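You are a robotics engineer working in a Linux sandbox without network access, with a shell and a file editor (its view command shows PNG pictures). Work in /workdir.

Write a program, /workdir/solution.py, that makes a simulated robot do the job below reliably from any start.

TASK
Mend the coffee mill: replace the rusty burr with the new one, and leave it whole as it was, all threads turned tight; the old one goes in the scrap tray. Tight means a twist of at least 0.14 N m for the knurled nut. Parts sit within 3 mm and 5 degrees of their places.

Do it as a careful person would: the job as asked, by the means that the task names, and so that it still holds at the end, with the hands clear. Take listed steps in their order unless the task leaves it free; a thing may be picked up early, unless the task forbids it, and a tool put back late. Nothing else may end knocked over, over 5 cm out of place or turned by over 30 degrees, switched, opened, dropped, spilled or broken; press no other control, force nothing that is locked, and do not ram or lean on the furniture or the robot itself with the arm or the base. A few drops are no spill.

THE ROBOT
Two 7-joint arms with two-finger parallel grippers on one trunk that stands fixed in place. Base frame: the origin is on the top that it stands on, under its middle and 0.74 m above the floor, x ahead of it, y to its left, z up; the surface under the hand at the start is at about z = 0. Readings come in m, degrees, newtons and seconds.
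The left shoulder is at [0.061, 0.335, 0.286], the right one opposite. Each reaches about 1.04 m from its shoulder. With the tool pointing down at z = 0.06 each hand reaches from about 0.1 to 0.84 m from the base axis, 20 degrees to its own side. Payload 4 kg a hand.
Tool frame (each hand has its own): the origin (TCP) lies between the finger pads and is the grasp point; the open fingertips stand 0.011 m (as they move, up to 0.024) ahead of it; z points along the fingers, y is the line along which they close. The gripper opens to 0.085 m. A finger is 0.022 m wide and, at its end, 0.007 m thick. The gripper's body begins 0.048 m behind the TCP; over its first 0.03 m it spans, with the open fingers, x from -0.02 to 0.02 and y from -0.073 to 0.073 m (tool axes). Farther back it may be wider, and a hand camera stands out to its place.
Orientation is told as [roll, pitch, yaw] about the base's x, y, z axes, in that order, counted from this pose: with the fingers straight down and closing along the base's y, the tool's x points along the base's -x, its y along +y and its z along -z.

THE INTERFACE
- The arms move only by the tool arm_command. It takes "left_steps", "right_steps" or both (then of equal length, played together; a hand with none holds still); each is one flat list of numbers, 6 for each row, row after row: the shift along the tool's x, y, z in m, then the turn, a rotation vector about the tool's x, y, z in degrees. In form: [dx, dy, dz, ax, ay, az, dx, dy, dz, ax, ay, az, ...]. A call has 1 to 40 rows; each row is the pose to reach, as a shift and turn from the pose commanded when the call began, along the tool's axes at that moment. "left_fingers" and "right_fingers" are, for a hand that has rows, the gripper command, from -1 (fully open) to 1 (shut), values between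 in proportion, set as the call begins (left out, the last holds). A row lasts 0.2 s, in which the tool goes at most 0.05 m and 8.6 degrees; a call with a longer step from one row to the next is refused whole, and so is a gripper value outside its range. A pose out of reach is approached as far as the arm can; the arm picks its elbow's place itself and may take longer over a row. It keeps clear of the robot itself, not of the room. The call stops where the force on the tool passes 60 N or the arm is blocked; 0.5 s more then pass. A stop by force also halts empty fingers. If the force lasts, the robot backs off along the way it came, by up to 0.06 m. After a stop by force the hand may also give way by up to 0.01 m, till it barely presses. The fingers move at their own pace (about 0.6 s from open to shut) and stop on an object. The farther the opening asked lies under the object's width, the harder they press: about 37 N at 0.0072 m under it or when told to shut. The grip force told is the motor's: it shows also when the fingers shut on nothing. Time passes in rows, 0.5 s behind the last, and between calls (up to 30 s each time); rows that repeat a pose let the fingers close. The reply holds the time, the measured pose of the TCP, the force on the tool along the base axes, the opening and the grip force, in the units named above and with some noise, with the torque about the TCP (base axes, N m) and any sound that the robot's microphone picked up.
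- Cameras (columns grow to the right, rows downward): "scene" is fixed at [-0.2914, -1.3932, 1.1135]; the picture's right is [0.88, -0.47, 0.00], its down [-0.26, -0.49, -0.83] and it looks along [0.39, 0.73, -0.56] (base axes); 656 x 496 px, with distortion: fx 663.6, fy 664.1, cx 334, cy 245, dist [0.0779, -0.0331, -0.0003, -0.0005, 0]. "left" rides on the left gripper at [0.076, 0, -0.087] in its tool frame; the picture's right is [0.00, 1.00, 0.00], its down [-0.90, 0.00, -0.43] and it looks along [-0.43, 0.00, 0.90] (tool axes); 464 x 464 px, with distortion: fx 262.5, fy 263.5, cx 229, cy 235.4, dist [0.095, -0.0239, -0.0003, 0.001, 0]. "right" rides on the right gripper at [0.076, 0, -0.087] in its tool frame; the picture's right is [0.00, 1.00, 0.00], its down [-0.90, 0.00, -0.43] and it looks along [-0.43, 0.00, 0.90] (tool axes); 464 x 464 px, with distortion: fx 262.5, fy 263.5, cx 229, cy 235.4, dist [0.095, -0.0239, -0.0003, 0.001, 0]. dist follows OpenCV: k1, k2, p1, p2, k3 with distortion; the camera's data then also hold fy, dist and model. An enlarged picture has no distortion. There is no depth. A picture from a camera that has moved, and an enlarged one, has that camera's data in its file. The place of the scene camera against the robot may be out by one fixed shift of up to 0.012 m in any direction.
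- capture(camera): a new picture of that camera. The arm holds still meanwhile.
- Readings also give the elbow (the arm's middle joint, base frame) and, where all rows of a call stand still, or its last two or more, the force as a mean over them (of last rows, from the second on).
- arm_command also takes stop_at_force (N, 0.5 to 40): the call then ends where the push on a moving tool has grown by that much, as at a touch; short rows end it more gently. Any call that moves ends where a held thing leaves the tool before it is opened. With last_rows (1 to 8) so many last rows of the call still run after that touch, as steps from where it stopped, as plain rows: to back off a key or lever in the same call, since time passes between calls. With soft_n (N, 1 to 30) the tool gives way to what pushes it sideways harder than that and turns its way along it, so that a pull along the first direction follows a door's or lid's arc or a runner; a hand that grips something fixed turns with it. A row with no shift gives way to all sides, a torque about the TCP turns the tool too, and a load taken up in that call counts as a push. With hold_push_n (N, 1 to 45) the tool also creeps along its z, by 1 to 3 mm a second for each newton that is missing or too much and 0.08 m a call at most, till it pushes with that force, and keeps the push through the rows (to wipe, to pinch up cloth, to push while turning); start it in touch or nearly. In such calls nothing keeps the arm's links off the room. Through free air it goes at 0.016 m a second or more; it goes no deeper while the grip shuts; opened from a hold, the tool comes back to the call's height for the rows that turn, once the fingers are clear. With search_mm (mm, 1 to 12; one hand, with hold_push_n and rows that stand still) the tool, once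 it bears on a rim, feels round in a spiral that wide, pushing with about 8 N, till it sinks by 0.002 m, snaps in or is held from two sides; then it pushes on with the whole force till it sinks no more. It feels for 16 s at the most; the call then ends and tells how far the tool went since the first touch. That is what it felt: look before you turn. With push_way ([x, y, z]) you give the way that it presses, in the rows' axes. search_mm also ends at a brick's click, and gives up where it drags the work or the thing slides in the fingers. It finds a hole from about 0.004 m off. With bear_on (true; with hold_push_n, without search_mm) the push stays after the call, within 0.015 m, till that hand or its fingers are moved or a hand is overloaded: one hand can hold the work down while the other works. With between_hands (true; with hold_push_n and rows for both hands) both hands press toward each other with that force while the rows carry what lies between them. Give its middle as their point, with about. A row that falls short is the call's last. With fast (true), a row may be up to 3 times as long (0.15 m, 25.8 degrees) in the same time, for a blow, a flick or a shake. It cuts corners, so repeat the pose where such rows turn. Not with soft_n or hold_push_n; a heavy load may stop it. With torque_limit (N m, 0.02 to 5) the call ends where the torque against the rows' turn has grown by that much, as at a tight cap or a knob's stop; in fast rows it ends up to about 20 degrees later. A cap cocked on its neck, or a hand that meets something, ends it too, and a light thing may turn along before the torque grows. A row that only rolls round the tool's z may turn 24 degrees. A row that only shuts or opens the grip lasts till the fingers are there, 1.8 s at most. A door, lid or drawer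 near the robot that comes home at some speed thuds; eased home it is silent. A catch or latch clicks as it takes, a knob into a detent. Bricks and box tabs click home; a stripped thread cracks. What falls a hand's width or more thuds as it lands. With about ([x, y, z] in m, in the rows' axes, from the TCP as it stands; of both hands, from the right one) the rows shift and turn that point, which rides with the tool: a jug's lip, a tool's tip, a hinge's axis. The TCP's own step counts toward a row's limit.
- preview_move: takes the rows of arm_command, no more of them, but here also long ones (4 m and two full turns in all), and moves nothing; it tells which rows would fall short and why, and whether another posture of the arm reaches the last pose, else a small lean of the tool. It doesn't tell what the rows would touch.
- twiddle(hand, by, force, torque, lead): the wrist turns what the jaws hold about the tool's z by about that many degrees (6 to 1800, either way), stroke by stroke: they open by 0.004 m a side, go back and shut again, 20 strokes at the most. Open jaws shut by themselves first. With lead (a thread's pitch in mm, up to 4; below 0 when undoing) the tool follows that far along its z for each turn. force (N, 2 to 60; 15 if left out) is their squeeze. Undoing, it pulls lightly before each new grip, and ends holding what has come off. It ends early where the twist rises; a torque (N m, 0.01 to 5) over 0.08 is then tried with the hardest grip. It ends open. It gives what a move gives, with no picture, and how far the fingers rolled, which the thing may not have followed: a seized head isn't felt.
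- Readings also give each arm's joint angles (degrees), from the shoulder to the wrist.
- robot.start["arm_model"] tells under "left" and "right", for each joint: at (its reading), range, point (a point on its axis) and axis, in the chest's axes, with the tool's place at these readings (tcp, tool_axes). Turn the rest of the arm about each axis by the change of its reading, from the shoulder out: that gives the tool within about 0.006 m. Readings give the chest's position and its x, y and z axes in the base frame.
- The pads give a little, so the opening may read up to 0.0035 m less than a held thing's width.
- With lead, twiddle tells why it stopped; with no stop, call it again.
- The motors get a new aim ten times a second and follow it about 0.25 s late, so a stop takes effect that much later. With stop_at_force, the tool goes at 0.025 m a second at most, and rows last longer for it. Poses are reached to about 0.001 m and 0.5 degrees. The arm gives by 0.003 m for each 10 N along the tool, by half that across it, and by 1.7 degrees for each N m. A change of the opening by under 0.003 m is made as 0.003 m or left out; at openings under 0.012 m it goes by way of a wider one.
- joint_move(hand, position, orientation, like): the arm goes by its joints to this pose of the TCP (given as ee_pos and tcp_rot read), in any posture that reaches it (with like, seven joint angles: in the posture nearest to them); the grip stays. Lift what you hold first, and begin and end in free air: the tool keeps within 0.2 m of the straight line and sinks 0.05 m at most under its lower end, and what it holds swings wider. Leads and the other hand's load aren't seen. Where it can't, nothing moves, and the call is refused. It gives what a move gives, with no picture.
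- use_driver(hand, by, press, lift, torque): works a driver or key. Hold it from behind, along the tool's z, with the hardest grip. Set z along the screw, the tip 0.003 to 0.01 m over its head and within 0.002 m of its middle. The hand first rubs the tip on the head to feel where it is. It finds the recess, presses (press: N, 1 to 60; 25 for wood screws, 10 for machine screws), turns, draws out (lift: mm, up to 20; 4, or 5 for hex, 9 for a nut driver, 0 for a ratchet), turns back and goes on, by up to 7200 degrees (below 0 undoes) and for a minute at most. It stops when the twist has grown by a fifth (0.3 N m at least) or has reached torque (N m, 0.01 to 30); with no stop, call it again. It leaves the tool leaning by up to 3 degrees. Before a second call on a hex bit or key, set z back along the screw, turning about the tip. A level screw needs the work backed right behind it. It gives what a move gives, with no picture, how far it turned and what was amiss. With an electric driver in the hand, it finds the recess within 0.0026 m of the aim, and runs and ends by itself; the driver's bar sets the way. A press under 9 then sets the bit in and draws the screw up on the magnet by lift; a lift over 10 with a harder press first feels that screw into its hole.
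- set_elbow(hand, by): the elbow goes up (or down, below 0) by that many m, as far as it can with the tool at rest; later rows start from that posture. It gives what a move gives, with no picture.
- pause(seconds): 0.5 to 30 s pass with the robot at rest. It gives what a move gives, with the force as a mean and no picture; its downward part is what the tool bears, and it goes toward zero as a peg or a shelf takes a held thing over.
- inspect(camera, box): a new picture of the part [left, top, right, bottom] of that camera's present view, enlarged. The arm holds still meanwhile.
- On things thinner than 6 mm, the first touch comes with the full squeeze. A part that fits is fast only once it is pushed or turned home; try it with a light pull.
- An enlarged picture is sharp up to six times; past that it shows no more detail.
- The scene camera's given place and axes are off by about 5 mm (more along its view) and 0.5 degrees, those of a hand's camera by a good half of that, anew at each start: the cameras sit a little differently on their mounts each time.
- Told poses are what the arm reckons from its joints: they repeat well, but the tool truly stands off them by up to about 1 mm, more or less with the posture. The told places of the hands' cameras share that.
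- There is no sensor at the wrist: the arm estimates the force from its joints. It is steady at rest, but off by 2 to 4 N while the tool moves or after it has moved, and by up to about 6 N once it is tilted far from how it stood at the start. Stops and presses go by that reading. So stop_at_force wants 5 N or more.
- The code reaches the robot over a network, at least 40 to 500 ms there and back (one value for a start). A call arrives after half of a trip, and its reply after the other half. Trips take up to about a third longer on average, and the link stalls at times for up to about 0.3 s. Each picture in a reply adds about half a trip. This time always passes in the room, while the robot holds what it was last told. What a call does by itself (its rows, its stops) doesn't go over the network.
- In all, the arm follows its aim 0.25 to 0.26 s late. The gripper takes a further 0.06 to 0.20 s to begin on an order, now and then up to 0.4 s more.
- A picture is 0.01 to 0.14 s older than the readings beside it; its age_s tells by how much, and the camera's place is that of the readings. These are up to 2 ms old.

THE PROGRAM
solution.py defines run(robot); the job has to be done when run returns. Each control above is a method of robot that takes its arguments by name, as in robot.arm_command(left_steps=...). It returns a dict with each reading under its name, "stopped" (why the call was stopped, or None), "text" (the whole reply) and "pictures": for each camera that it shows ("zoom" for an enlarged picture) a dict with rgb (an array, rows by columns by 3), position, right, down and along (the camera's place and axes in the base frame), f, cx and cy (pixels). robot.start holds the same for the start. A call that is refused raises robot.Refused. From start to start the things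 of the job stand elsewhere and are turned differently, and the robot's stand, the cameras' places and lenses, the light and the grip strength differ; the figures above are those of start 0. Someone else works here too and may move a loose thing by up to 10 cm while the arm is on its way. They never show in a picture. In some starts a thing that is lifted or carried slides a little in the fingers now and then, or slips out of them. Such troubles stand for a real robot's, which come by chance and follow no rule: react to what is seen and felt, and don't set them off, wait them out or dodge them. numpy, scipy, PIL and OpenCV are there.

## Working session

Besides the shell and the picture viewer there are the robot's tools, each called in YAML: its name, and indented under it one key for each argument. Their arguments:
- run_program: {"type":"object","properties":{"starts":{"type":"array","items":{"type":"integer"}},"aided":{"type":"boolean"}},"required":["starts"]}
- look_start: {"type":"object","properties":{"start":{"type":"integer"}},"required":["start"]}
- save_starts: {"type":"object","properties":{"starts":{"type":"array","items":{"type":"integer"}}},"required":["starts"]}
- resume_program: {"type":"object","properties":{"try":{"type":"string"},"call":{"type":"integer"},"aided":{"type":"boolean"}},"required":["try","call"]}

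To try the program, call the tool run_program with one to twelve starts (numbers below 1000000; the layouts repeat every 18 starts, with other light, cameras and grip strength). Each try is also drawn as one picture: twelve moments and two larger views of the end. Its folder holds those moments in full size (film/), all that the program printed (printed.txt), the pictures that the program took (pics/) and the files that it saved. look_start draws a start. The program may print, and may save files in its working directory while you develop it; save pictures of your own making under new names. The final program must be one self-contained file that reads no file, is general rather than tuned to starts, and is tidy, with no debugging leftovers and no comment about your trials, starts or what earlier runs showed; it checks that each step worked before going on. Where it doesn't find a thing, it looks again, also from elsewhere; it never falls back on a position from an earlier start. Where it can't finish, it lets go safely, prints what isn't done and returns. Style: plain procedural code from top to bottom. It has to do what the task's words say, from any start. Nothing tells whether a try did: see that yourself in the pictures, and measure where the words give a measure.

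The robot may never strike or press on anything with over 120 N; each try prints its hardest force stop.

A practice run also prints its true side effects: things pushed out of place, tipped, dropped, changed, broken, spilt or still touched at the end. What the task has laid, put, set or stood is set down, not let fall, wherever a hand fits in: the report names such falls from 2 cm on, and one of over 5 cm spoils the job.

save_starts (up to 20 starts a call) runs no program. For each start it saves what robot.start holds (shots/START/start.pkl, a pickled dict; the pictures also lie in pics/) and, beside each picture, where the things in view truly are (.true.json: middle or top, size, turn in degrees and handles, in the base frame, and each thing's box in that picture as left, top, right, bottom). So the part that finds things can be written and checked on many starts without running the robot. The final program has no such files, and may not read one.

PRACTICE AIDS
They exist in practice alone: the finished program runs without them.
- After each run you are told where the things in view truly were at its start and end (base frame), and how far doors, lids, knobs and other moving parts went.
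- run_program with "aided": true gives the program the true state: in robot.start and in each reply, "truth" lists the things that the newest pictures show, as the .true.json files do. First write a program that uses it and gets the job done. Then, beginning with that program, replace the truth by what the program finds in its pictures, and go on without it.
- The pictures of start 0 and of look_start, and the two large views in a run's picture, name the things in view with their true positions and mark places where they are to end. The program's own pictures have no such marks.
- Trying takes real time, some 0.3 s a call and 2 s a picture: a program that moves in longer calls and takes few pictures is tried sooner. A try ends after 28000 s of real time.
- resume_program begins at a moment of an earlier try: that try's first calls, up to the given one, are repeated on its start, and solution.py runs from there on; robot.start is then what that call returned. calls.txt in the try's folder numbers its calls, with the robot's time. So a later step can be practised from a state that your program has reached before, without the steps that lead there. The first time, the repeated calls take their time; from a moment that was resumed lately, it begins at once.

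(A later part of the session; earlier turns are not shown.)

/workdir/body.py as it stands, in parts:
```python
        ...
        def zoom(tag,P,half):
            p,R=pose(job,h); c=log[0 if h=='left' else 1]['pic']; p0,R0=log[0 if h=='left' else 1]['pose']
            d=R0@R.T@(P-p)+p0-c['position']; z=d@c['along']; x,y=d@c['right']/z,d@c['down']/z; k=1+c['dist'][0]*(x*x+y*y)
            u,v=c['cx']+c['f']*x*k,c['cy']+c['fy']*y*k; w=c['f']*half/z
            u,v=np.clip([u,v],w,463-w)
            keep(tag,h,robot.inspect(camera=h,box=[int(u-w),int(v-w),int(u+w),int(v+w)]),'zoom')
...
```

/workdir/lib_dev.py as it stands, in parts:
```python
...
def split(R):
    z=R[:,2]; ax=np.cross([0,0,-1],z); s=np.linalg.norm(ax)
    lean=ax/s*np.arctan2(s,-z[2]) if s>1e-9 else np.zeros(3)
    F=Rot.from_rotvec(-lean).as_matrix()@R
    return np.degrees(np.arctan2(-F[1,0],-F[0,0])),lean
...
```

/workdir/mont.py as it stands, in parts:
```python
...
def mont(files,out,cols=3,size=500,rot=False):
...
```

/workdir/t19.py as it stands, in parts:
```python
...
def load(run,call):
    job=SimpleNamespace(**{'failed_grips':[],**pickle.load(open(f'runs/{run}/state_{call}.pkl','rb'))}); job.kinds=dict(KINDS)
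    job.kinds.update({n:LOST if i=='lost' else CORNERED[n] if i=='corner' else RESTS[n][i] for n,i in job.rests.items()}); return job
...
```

run_program:
  starts: [106,107,108,109,110,111,112,113,114,115,116,117]

```text
start 106: the program ran to its end; ended at 860 s after 431 calls; force stops 0; side effects: none; picture: runs/075_start106/film.png
truly, at the start (base frame, m): coffee mill middle [0.136, -0.145, 0.103], turned -56.0 degrees; new burr middle [0.325, -0.099, 0.041], turned -65.0 degrees; copper hopper middle [0.136, -0.145, 0.144], turned -56.0 degrees; mill crank middle [0.161, -0.182, 0.201], turned -56.0 degrees; knurled nut middle [0.136, -0.145, 0.205], turned -56.0 degrees; rusty burr middle [0.136, -0.145, 0.154], turned -56.0 degrees; leaflet middle [0.537, -0.294, 0.133], turned -76.0 degrees; stoneware weight middle [0.345, 0.153, 0.013], turned -90.0 degrees
truly, at the end (base frame, m): coffee mill middle [0.137, -0.146, 0.103], turned -56.0 degrees; grounds drawer middle [0.122, -0.156, 0.044], turned -56.0 degrees; new burr middle [0.137, -0.145, 0.154], turned -144.0 degrees; copper hopper middle [0.137, -0.146, 0.144], turned -53.0 degrees; mill crank middle [0.161, -0.181, 0.201], turned -56.0 degrees; knurled nut middle [0.137, -0.146, 0.205], turned -173.0 degrees; rusty burr middle [0.789, -0.231, 0.045], turned -22.0 degrees
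The mill is mended; its nut took a twist of 0.53 N m.

start 107: the program ran to its end; ended at 733 s after 438 calls; force stops 0; side effects: none; picture: runs/075_start107/film.png
truly, at the start (base frame, m): coffee mill middle [0.2, 0.031, 0.103], turned -106.0 degrees; grounds drawer middle [0.183, 0.036, 0.044], turned -106.0 degrees; new burr middle [0.361, 0.103, 0.041], turned -166.0 degrees; copper hopper middle [0.2, 0.031, 0.144], turned -106.0 degrees; mill crank middle [0.188, -0.011, 0.201], turned -106.0 degrees; knurled nut middle [0.2, 0.031, 0.205], turned -106.0 degrees; rusty burr middle [0.2, 0.031, 0.154], turned -106.0 degrees; handmill scrap top [0.79, -0.03, 0.004], turned -10.0 degrees; leaflet middle [0.499, -0.175, 0.133], turned -90.0 degrees; stoneware weight middle [0.345, 0.353, 0.013], turned -90.0 degrees
truly, at the end (base frame, m): coffee mill middle [0.2, 0.031, 0.103], turned -106.0 degrees; grounds drawer middle [0.183, 0.036, 0.044], turned -106.0 degrees; new burr middle [0.2, 0.032, 0.154], turned 166.0 degrees; copper hopper middle [0.201, 0.032, 0.144], turned -103.0 degrees; mill crank middle [0.189, -0.01, 0.201], turned -106.0 degrees; knurled nut middle [0.2, 0.031, 0.205], turned 57.0 degrees; rusty burr middle [0.79, -0.03, 0.045], turned -101.0 degrees; handmill scrap top [0.79, -0.03, 0.004], turned -10.0 degrees
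The hopper is not in the fingers; looking for it.
The mill is mended; its nut took a twist of 0.54 N m.

start 108: the program ran to its end; ended at 717 s after 425 calls; force stops 0; side effects: none; picture: runs/075_start108/film.png
truly, at the start (base frame, m): coffee mill middle [0.306, -0.003, 0.103], turned -112.0 degrees; grounds drawer middle [0.289, 0.004, 0.044], turned -112.0 degrees; new burr middle [0.2, 0.155, 0.041], turned -74.0 degrees; copper hopper middle [0.306, -0.003, 0.144], turned -112.0 degrees; mill crank middle [0.29, -0.043, 0.201], turned -112.0 degrees; knurled nut middle [0.306, -0.003, 0.205], turned -112.0 degrees; rusty burr middle [0.306, -0.003, 0.154], turned -112.0 degrees; handmill scrap top [0.79, -0.13, 0.004], turned -10.0 degrees; stoneware weight middle [0.345, 0.253, 0.013], turned -90.0 degrees; leaflet middle [0.537, -0.244, 0.133], turned -85.0 degrees; screw lid middle [0.255, 0.325, 0.022], turned -90.0 degrees; press grid middle [0.36, 0.34, 0.016], turned -90.0 degrees
truly, at the end (base frame, m): coffee mill middle [0.306, -0.002, 0.103], turned -112.0 degrees; grounds drawer middle [0.289, 0.004, 0.044], turned -112.0 degrees; new burr middle [0.306, -0.002, 0.154], turned -110.0 degrees; copper hopper middle [0.306, -0.001, 0.144], turned -112.0 degrees; mill crank middle [0.29, -0.042, 0.201], turned -112.0 degrees; knurled nut middle [0.306, -0.002, 0.205], turned 113.0 degrees
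The mill is mended; its nut took a twist of 0.37 N m.

start 109: the program ran to its end; ended at 746 s after 383 calls; force stops 0; side effects: none; picture: runs/075_start109/film.png
truly, at the start (base frame, m): coffee mill middle [0.311, 0.001, 0.103], turned -82.0 degrees; grounds drawer middle [0.293, -0.001, 0.044], turned -82.0 degrees; new burr middle [0.24, 0.166, 0.041], turned 53.0 degrees; copper hopper middle [0.311, 0.001, 0.144], turned -82.0 degrees; mill crank middle [0.317, -0.042, 0.201], turned -82.0 degrees; knurled nut middle [0.311, 0.001, 0.205], turned -82.0 degrees; rusty burr middle [0.311, 0.001, 0.154], turned -82.0 degrees; leaflet middle [0.564, -0.208, 0.133], turned -100.0 degrees; stoneware weight middle [0.345, 0.253, 0.013], turned -90.0 degrees; screw lid middle [0.255, 0.325, 0.022], turned -90.0 degrees
truly, at the end (base frame, m): coffee mill middle [0.311, 0.001, 0.103], turned -82.0 degrees; new burr middle [0.311, 0.001, 0.154], turned 9.0 degrees; copper hopper middle [0.311, 0.001, 0.144], turned -85.0 degrees; mill crank middle [0.317, -0.042, 0.201], turned -82.0 degrees; knurled nut middle [0.311, 0.001, 0.205], turned -175.0 degrees; rusty burr middle [0.791, -0.129, 0.045], turned -71.0 degrees
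The mill is mended; its nut took a twist of 0.44 N m.

start 110: the program ran to its end; ended at 675 s after 411 calls; force stops 0; side effects: none; picture: runs/075_start110/film.png
truly, at the start (base frame, m): coffee mill middle [0.145, 0.098, 0.103], turned -79.0 degrees; grounds drawer middle [0.127, 0.095, 0.044], turned -79.0 degrees; new burr middle [0.312, 0.032, 0.041], turned 2.0 degrees; copper hopper middle [0.145, 0.098, 0.144], turned -79.0 degrees; mill crank middle [0.154, 0.055, 0.201], turned -79.0 degrees; knurled nut middle [0.145, 0.098, 0.205], turned -79.0 degrees; rusty burr middle [0.145, 0.098, 0.154], turned -79.0 degrees; handmill scrap top [0.79, -0.03, 0.004], turned -10.0 degrees; leaflet middle [0.491, -0.152, 0.133], turned -96.0 degrees; stoneware weight middle [0.345, 0.353, 0.013], turned -90.0 degrees; screw lid middle [0.255, 0.425, 0.022], turned -90.0 degrees
truly, at the end (base frame, m): coffee mill middle [0.145, 0.098, 0.103], turned -79.0 degrees; grounds drawer middle [0.127, 0.095, 0.044], turned -79.0 degrees; new burr middle [0.145, 0.099, 0.154], turned 13.0 degrees; copper hopper middle [0.145, 0.099, 0.144], turned -77.0 degrees; mill crank middle [0.154, 0.056, 0.201], turned -79.0 degrees; knurled nut middle [0.145, 0.098, 0.205], turned 145.0 degrees
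The mill is mended; its nut took a twist of 0.38 N m.

start 111: the program ran to its end; ended at 667 s after 420 calls; force stops 0; side effects: none; picture: runs/075_start111/film.png
truly, at the start (base frame, m): coffee mill middle [0.272, -0.058, 0.103], turned -58.0 degrees; grounds drawer middle [0.257, -0.068, 0.044], turned -58.0 degrees; new burr middle [0.18, 0.166, 0.041], turned 15.0 degrees; copper hopper middle [0.272, -0.058, 0.144], turned -58.0 degrees; mill crank middle [0.296, -0.095, 0.201], turned -58.0 degrees; knurled nut middle [0.272, -0.058, 0.205], turned -58.0 degrees; rusty burr middle [0.272, -0.058, 0.154], turned -58.0 degrees; handmill scrap top [0.79, -0.03, 0.004], turned -10.0 degrees; leaflet middle [0.529, -0.084, 0.133], turned -94.0 degrees
truly, at the end (base frame, m): coffee mill middle [0.273, -0.058, 0.103], turned -58.0 degrees; new burr middle [0.272, -0.058, 0.154], turned 33.0 degrees; copper hopper middle [0.272, -0.059, 0.144], turned -57.0 degrees; mill crank middle [0.295, -0.095, 0.201], turned -59.0 degrees; knurled nut middle [0.273, -0.058, 0.205], turned 137.0 degrees; rusty burr middle [0.791, -0.029, 0.045], turned -97.0 degrees; handmill scrap top [0.79, -0.03, 0.004], turned -10.0 degrees
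The mill is mended; its nut took a twist of 0.30 N m.

start 112: the program ran to its end; ended at 800 s after 448 calls; force stops 0; side effects: none; picture: runs/075_start112/film.png
truly, at the start (base frame, m): coffee mill middle [0.161, 0.084, 0.103], turned -123.0 degrees; grounds drawer middle [0.146, 0.094, 0.044], turned -123.0 degrees; new burr middle [0.299, -0.022, 0.041], turned -102.0 degrees; copper hopper middle [0.161, 0.084, 0.144], turned -123.0 degrees; mill crank middle [0.138, 0.047, 0.201], turned -123.0 degrees; knurled nut middle [0.161, 0.084, 0.205], turned -123.0 degrees; rusty burr middle [0.161, 0.084, 0.154], turned -123.0 degrees; handmill scrap top [0.79, -0.03, 0.004], turned -10.0 degrees; leaflet middle [0.471, -0.127, 0.133], turned -90.0 degrees; stoneware weight middle [0.345, 0.353, 0.013], turned -90.0 degrees; press grid middle [0.36, 0.44, 0.016], turned -90.0 degrees; screw lid middle [0.255, 0.425, 0.022], turned -90.0 degrees
truly, at the end (base frame, m): coffee mill middle [0.161, 0.084, 0.103], turned -123.0 degrees; grounds drawer middle [0.146, 0.094, 0.044], turned -123.0 degrees; new burr middle [0.161, 0.084, 0.154], turned -122.0 degrees; copper hopper middle [0.161, 0.083, 0.144], turned -122.0 degrees; mill crank middle [0.137, 0.047, 0.201], turned -123.0 degrees; knurled nut middle [0.161, 0.084, 0.205], turned 13.0 degrees
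The mill is mended; its nut took a twist of 0.59 N m.

start 113: the program ran to its end; ended at 749 s after 404 calls; force stops 0; side effects: none; picture: runs/075_start113/film.png
truly, at the start (base frame, m): coffee mill middle [0.626, 0.467, 0.103], turned 153.0 degrees; grounds drawer middle [0.634, 0.483, 0.044], turned 153.0 degrees; new burr middle [0.791, 0.491, 0.041], turned 40.0 degrees; copper hopper middle [0.626, 0.467, 0.144], turned 153.0 degrees; mill crank middle [0.587, 0.487, 0.201], turned 153.0 degrees; knurled nut middle [0.626, 0.467, 0.205], turned 153.0 degrees; rusty burr middle [0.626, 0.467, 0.154], turned 153.0 degrees; orange t-shirt middle [0.512, -0.168, 0.036], its own corners (two of the hem, then the upper outer ends) [[0.459, -0.227, 0.005], [0.505, -0.171, 0.005], [0.616, -0.203, 0.005], [0.419, -0.153, 0.005]], the middle of its top edge [0.588, -0.125, 0.009], 20% lying open; leaflet middle [0.363, 0.237, 0.133], turned 140.0 degrees; enamel basin middle [0.516, -0.177, 0.04], turned -45.0 degrees; red mailer left inner wall middle [0.387, -0.543, 0.002], turned to 0.0 degrees (shut 90.0, open 0.0); red mailer left wall top middle [0.412, -0.568, 0.002], turned to 0.0 degrees (shut 90.0, open 0.0)
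truly, at the end (base frame, m): coffee mill middle [0.625, 0.467, 0.103], turned 153.0 degrees; grounds drawer middle [0.634, 0.483, 0.044], turned 153.0 degrees; new burr middle [0.626, 0.467, 0.154], turned 64.0 degrees; copper hopper middle [0.625, 0.467, 0.144], turned 153.0 degrees; mill crank middle [0.587, 0.487, 0.201], turned 153.0 degrees; knurled nut middle [0.625, 0.467, 0.205], turned 35.0 degrees
truly, parts that move: red mailer left inner wall turns from 90 (shut) to 0 (open) degrees: 0 at the start, 0 to 0 on the way, 0 at the end; red mailer left wall top turns from 90 (shut) to 0 (open) degrees: 0 at the start, 0 to 0 on the way, 0 at the end
The mill is mended; its nut took a twist of 0.34 N m.

start 114: the program ran to its end; ended at 821 s after 419 calls; force stops 0; side effects: none; picture: runs/075_start114/film.png
truly, at the start (base frame, m): coffee mill middle [0.202, -0.056, 0.103], turned -93.0 degrees; grounds drawer middle [0.184, -0.055, 0.044], turned -93.0 degrees; new burr middle [0.196, 0.176, 0.041], turned 7.0 degrees; copper hopper middle [0.202, -0.056, 0.144], turned -93.0 degrees; mill crank middle [0.199, -0.1, 0.201], turned -93.0 degrees; knurled nut middle [0.202, -0.056, 0.205], turned -93.0 degrees; rusty burr middle [0.202, -0.056, 0.154], turned -93.0 degrees; leaflet middle [0.566, -0.067, 0.133], turned -97.0 degrees; stoneware weight middle [0.345, 0.353, 0.013], turned -90.0 degrees
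truly, at the end (base frame, m): coffee mill middle [0.202, -0.056, 0.103], turned -93.0 degrees; grounds drawer middle [0.184, -0.055, 0.044], turned -93.0 degrees; new burr middle [0.202, -0.056, 0.154], turned 0.0 degrees; copper hopper middle [0.202, -0.055, 0.144], turned -94.0 degrees; mill crank middle [0.201, -0.1, 0.201], turned -92.0 degrees; knurled nut middle [0.202, -0.056, 0.205], turned 54.0 degrees
The crank is not in the fingers; looking for it.
The mill is mended; its nut took a twist of 0.39 N m.

start 115: the program ran to its end; ended at 777 s after 473 calls; force stops 0; side effects: none; picture: runs/075_start115/film.png
truly, at the start (base frame, m): coffee mill middle [0.631, 0.507, 0.103], turned 107.0 degrees; grounds drawer middle [0.648, 0.512, 0.044], turned 107.0 degrees; new burr middle [0.842, 0.411, 0.041], turned 134.0 degrees; copper hopper middle [0.631, 0.507, 0.144], turned 107.0 degrees; mill crank middle [0.618, 0.548, 0.201], turned 107.0 degrees; knurled nut middle [0.631, 0.507, 0.205], turned 107.0 degrees; rusty burr middle [0.631, 0.507, 0.154], turned 107.0 degrees; handmill scrap top [0.269, 0.099, 0.004], turned -145.0 degrees; leaflet middle [0.349, 0.402, 0.133], turned 134.0 degrees; scrap tray middle [0.269, 0.099, 0.014], turned -145.0 degrees; orange t-shirt middle [0.547, -0.132, 0.036], its own corners (two of the hem, then the upper outer ends) [[0.494, -0.192, 0.005], [0.54, -0.135, 0.005], [0.652, -0.167, 0.005], [0.454, -0.117, 0.005]], the middle of its top edge [0.623, -0.089, 0.009], 20% lying open
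truly, at the end (base frame, m): coffee mill middle [0.631, 0.507, 0.103], turned 107.0 degrees; grounds drawer middle [0.648, 0.512, 0.044], turned 107.0 degrees; new burr middle [0.632, 0.507, 0.154], turned 108.0 degrees; copper hopper middle [0.632, 0.507, 0.144], turned 109.0 degrees; mill crank middle [0.619, 0.549, 0.201], turned 107.0 degrees; knurled nut middle [0.631, 0.507, 0.205], turned -100.0 degrees; rusty burr middle [0.269, 0.099, 0.045], turned 97.0 degrees; handmill scrap top [0.269, 0.099, 0.004], turned -145.0 degrees
The crank is not in the fingers; looking for it.
The mill is mended; its nut took a twist of 0.42 N m.

start 116: the program ran to its end; ended at 841 s after 488 calls; force stops 0; side effects: none; picture: runs/075_start116/film.png
truly, at the start (base frame, m): coffee mill middle [0.183, -0.076, 0.103], turned -143.0 degrees; grounds drawer middle [0.172, -0.062, 0.044], turned -143.0 degrees; new burr middle [0.067, 0.101, 0.041], turned 81.0 degrees; copper hopper middle [0.183, -0.076, 0.144], turned -143.0 degrees; mill crank middle [0.148, -0.102, 0.201], turned -143.0 degrees; knurled nut middle [0.183, -0.076, 0.205], turned -143.0 degrees; rusty burr middle [0.183, -0.076, 0.154], turned -143.0 degrees; handmill scrap top [0.74, -0.08, 0.004], turned -10.0 degrees; leaflet middle [0.42, -0.152, 0.133], turned -82.0 degrees
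truly, at the end (base frame, m): coffee mill middle [0.183, -0.076, 0.103], turned -143.0 degrees; grounds drawer middle [0.172, -0.062, 0.044], turned -143.0 degrees; new burr middle [0.183, -0.077, 0.154], turned 39.0 degrees; copper hopper middle [0.183, -0.077, 0.144], turned -139.0 degrees; mill crank middle [0.149, -0.104, 0.2], turned -142.0 degrees; knurled nut middle [0.183, -0.076, 0.205], turned -30.0 degrees; rusty burr middle [0.742, -0.082, 0.045], turned -109.0 degrees
The new burr is not in the fingers; looking for it.
The mill is mended; its nut took a twist of 0.34 N m.

start 117: the program ran to its end; ended at 621 s after 421 calls; force stops 0; side effects: none; picture: runs/075_start117/film.png
truly, at the start (base frame, m): coffee mill middle [0.231, -0.046, 0.103], turned -133.0 degrees; grounds drawer middle [0.218, -0.034, 0.044], turned -133.0 degrees; new burr middle [0.129, 0.125, 0.041], turned -48.0 degrees; copper hopper middle [0.231, -0.046, 0.144], turned -133.0 degrees; mill crank middle [0.201, -0.078, 0.201], turned -133.0 degrees; knurled nut middle [0.231, -0.046, 0.205], turned -133.0 degrees; rusty burr middle [0.231, -0.046, 0.154], turned -133.0 degrees; leaflet middle [0.508, -0.172, 0.133], turned -89.0 degrees
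truly, at the end (base frame, m): coffee mill middle [0.231, -0.046, 0.103], turned -133.0 degrees; grounds drawer middle [0.218, -0.034, 0.044], turned -133.0 degrees; new burr middle [0.232, -0.046, 0.154], turned -41.0 degrees; copper hopper middle [0.231, -0.046, 0.144], turned -131.0 degrees; mill crank middle [0.202, -0.078, 0.201], turned -133.0 degrees; knurled nut middle [0.231, -0.046, 0.205], turned 8.0 degrees; rusty burr middle [0.74, -0.08, 0.045], turned -131.0 degrees
The mill is mended; its nut took a twist of 0.51 N m.
```

```bash
cd /workdir && cmp solution.py runs/075_start106/solution.py && echo same; cp solution.py my/final_075.py; ls runs/075_start108/pics | head -5; ls runs/075_start108/pics | wc -l; ls runs/075_start108/film; python - <<'E'
import glob,json
f=sorted(glob.glob('/workdir/runs/075_start108/pics/*.json'))
print(f[60], open(f[60]).read()[:600])
E
```

```text
same
000_left.json
000_left.png
000_right.json
000_right.png
000_scene.json
288
00_0s.png
01_31s.png
02_66s.png
03_93s.png
04_124s.png
05_171s.png
06_233s.png
07_294s.png
08_372s.png
09_462s.png
10_580s.png
11_717s.png
/workdir/runs/075_start108/pics/202_zoom.json {"position": [0.8353, -0.1151, 0.2098], "right": [0.3361, -0.9418, -0.0008], "down": [-0.9276, -0.3312, 0.1729], "along": [-0.163, -0.0574, -0.9849], "f": 496.9, "cx": 226.8, "cy": 200.4, "age_s": 0.028}
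```

View /workdir/runs/075_start114/film.png

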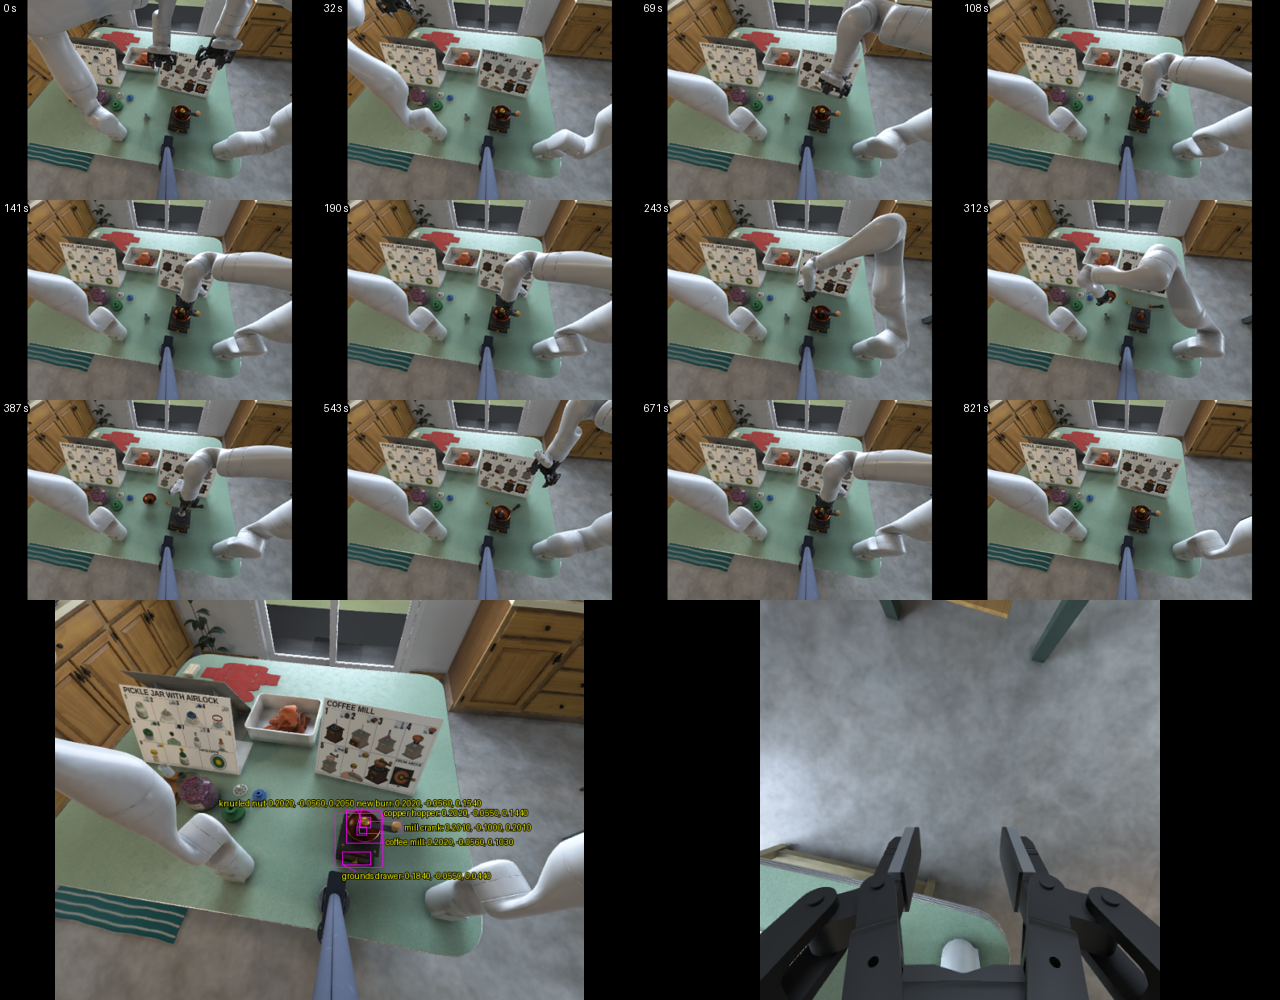

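```bash
cd /workdir && cat > t39.py <<'E'
import glob,json,cv2,numpy as np,mont
T={106:(0.79,-0.23),107:(0.79,-0.03),108:(0.79,-0.13),109:(0.79,-0.13),110:(0.79,-0.03),111:(0.79,-0.03),112:(0.79,-0.03),113:None,114:(0.79,-0.03),115:(0.269,0.099),116:(0.74,-0.08),117:(0.74,-0.08)}
ims=[]
for s,t in T.items():
    best=None
    for f in sorted(glob.glob(f'runs/075_start{s}/pics/*zoom.json')):
        d=json.load(open(f)); p=np.array(d['position']); im=cv2.imread(f[:-4]+'png').astype(float)
        red=((im[...,2]>1.8*im[...,1])&(im[...,2]>1.8*im[...,0])&(im[...,2]>40)&(im[...,1]<1.25*im[...,0])).mean()
        if (t and np.hypot(*(p[:2]-t))<0.16 and p[2]<0.3) or (not t and red>0.25 and p[2]<0.3 and np.hypot(p[0]-0.626,p[1]-0.467)>0.3): best=f
    im=cv2.imread(best[:-4]+'png'); cv2.putText(im,f'{s} {best[-13:-10]}',(3,24),0,0.8,(0,255,255),2); ims.append(im)
mont.mont(ims,'my/a.png',4,330)
E
python t39.py
```

```text
(no output)
```

View /workdir/my/a.png

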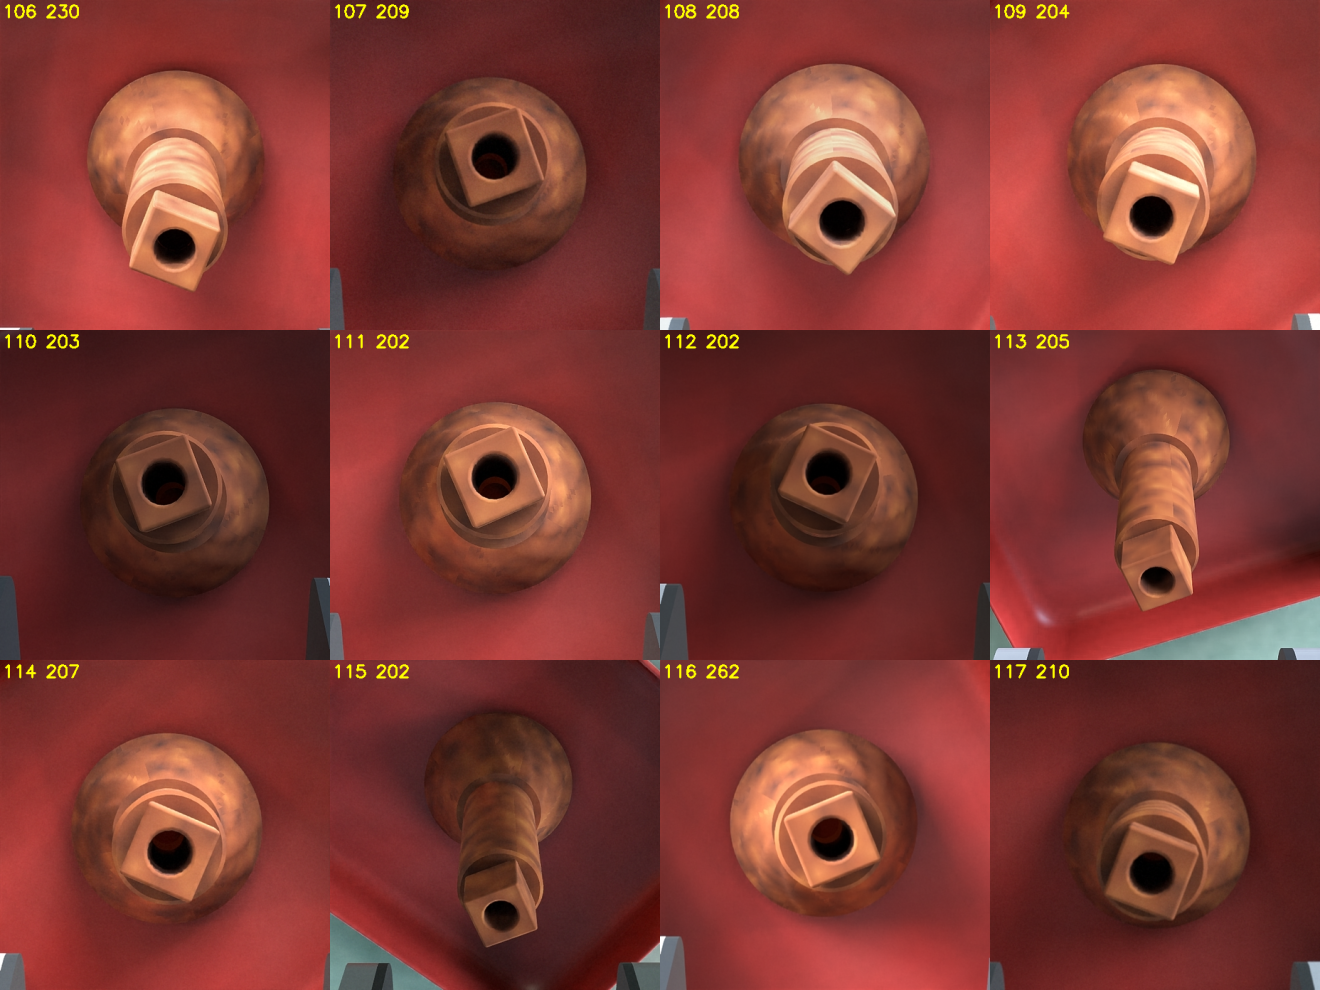

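```bash
cd /workdir && cat > t40.py <<'E'
import glob,json,cv2,numpy as np,mont,re
ims=[]
for s in (107,114,115,116):
    calls=[l.split() for l in open(f'runs/075_start{s}/calls.txt') if re.match(r'\d+ ',l)]
    k=[c[3] for c in calls]
    # first search after the survey: capture+inspect pairs separated by joint moves
    pairs=[i for i in range(60,len(k)-4) if k[i:i+5]==['capture','inspect','joint_move','capture','inspect']]
    print(s,[calls[i][:2] for i in pairs])
    n=[int(calls[i][0]) for i in pairs]
    fs=sorted(glob.glob(f'runs/075_start{s}/pics/*zoom.png'))
    last=[f for f in fs if any(m+1==int(f.split('/')[-1][:3]) for m in n)]
    for f in (last[-4:]+last[-1:]*4)[:4]:
        im=cv2.imread(f); cv2.putText(im,f'{s} {f[-12:-9]}',(3,24),0,0.8,(0,255,255),2); ims.append(im)
mont.mont(ims,'my/a.png',4,300)
E
python t40.py; python - <<'E'
import ast,re
s=open('/workdir/solution.py').read(); t=ast.parse(s)
names=[n.name for n in t.body if isinstance(n,(ast.FunctionDef,ast.ClassDef))]+[x.id for n in t.body if isinstance(n,ast.Assign) for g in n.targets for x in ast.walk(g) if isinstance(x,ast.Name)]
print('unused',[n for n in names if len(re.findall(r'\b'+n+r'\b',s))<2])
print(re.findall(r'(?i)\b(truth|pickle|debug|trace|trial|todo|aided)\b|open\(',s), max(map(len,s.splitlines())), len(s.splitlines()))
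E
cmp solution.py runs/075_start117/solution.py && echo "solution.py is the tested file"
```

```text
107 [['220', '400.1'], ['223', '406.6']]
114 [['250', '495.8'], ['253', '502.8'], ['261', '524.2'], ['264', '531.2']]
115 [['242', '407.4'], ['245', '413.1'], ['253', '431.3'], ['256', '437.1'], ['267', '460.8'], ['270', '466.5'], ['292', '511.4'], ['295', '517.1']]
116 [['244', '465.4']]
unused ['run']
[] 120 1763
solution.py is the tested file
```

View /workdir/my/a.png

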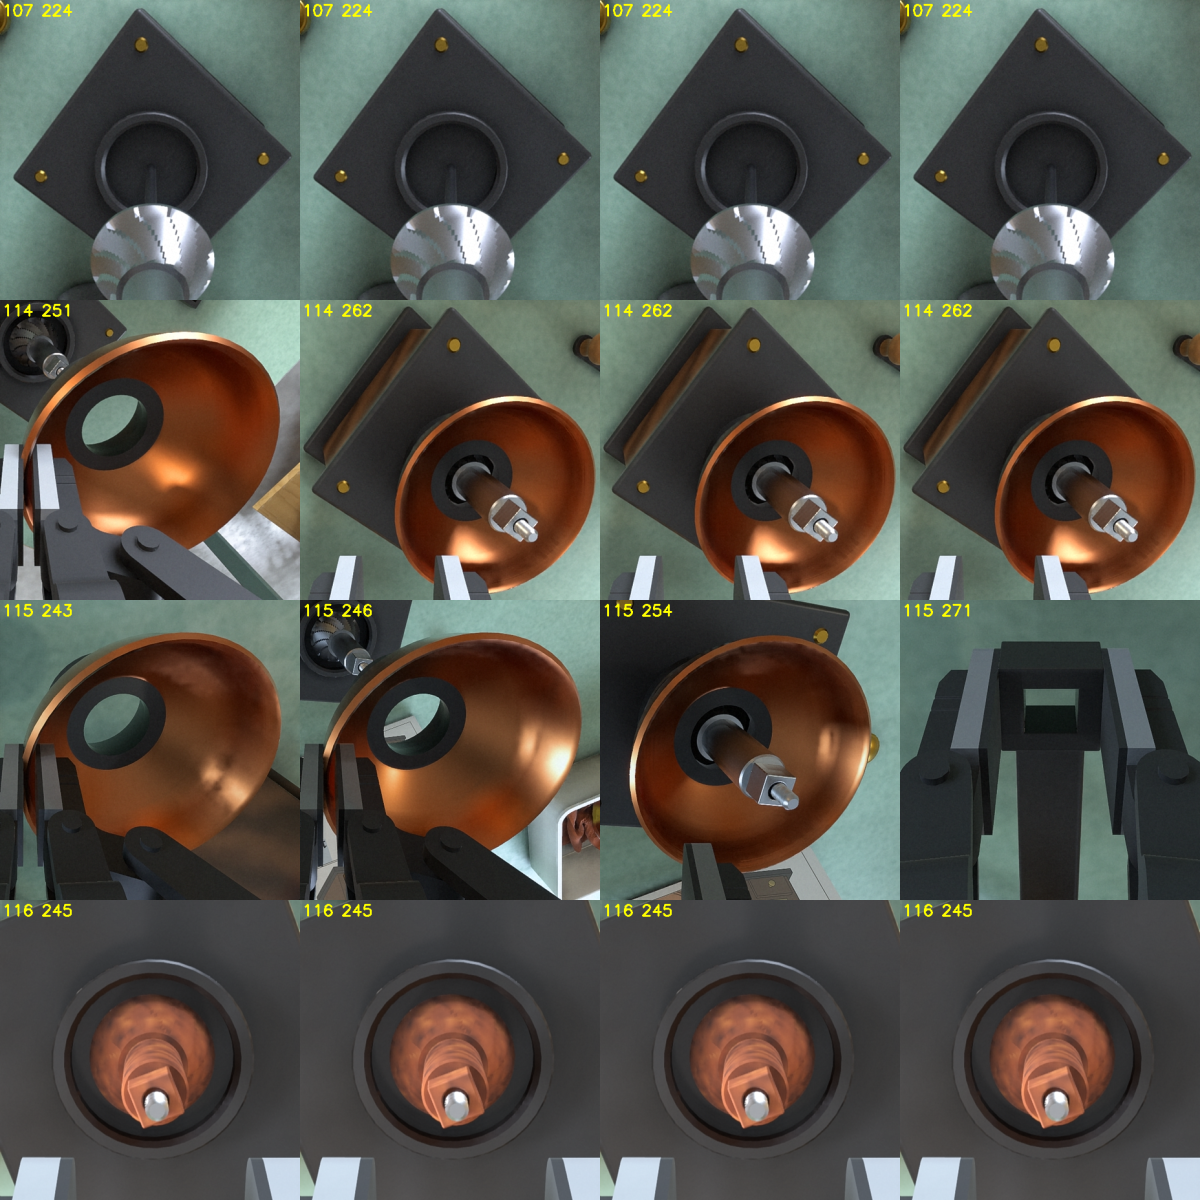

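```bash
cd /workdir && cat > t40.py <<'E'
import glob,json,cv2,numpy as np,mont,re
ims=[]
for s in (107,114,115,116):
    calls=[l.split() for l in open(f'runs/075_start{s}/calls.txt') if re.match(r'\d+ ',l)]
    pc=[c for c in calls if c[3] in('capture','inspect')]
    fs=[f for f in sorted(glob.glob(f'runs/075_start{s}/pics/*.png')) if '/000_' not in f]
    assert len(pc)==len(fs),(len(pc),len(fs))
    k=[c[3] for c in calls]
    n=[int(calls[i][0]) for i in range(60,len(k)-4) if k[i:i+5]==['capture','inspect','joint_move','capture','inspect']]
    F={int(c[0]):f for c,f in zip(pc,fs)}
    before=max(c for c in F if c<n[0])
    for c in (before,n[0],n[-1],n[-1]+1):
        im=cv2.imread(F[c]); cv2.putText(im,f'{s} call {c}',(3,24),0,0.8,(0,255,255),2); ims.append(im)
mont.mont(ims,'my/a.png',4,300)
E
python t40.py
```

```text
(no output)
```

View /workdir/my/a.png

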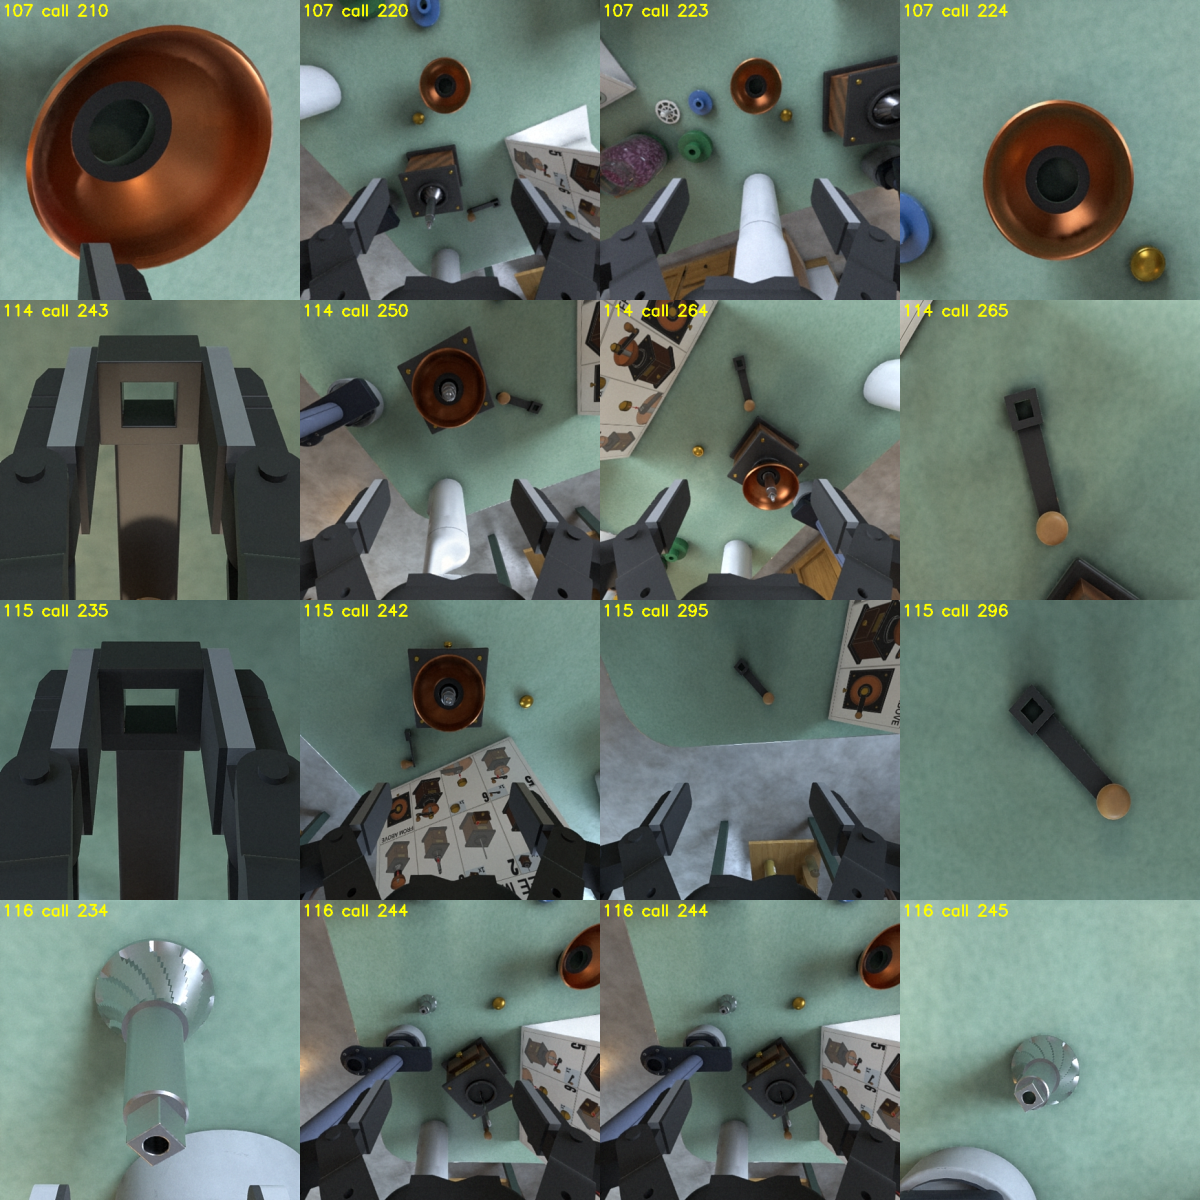

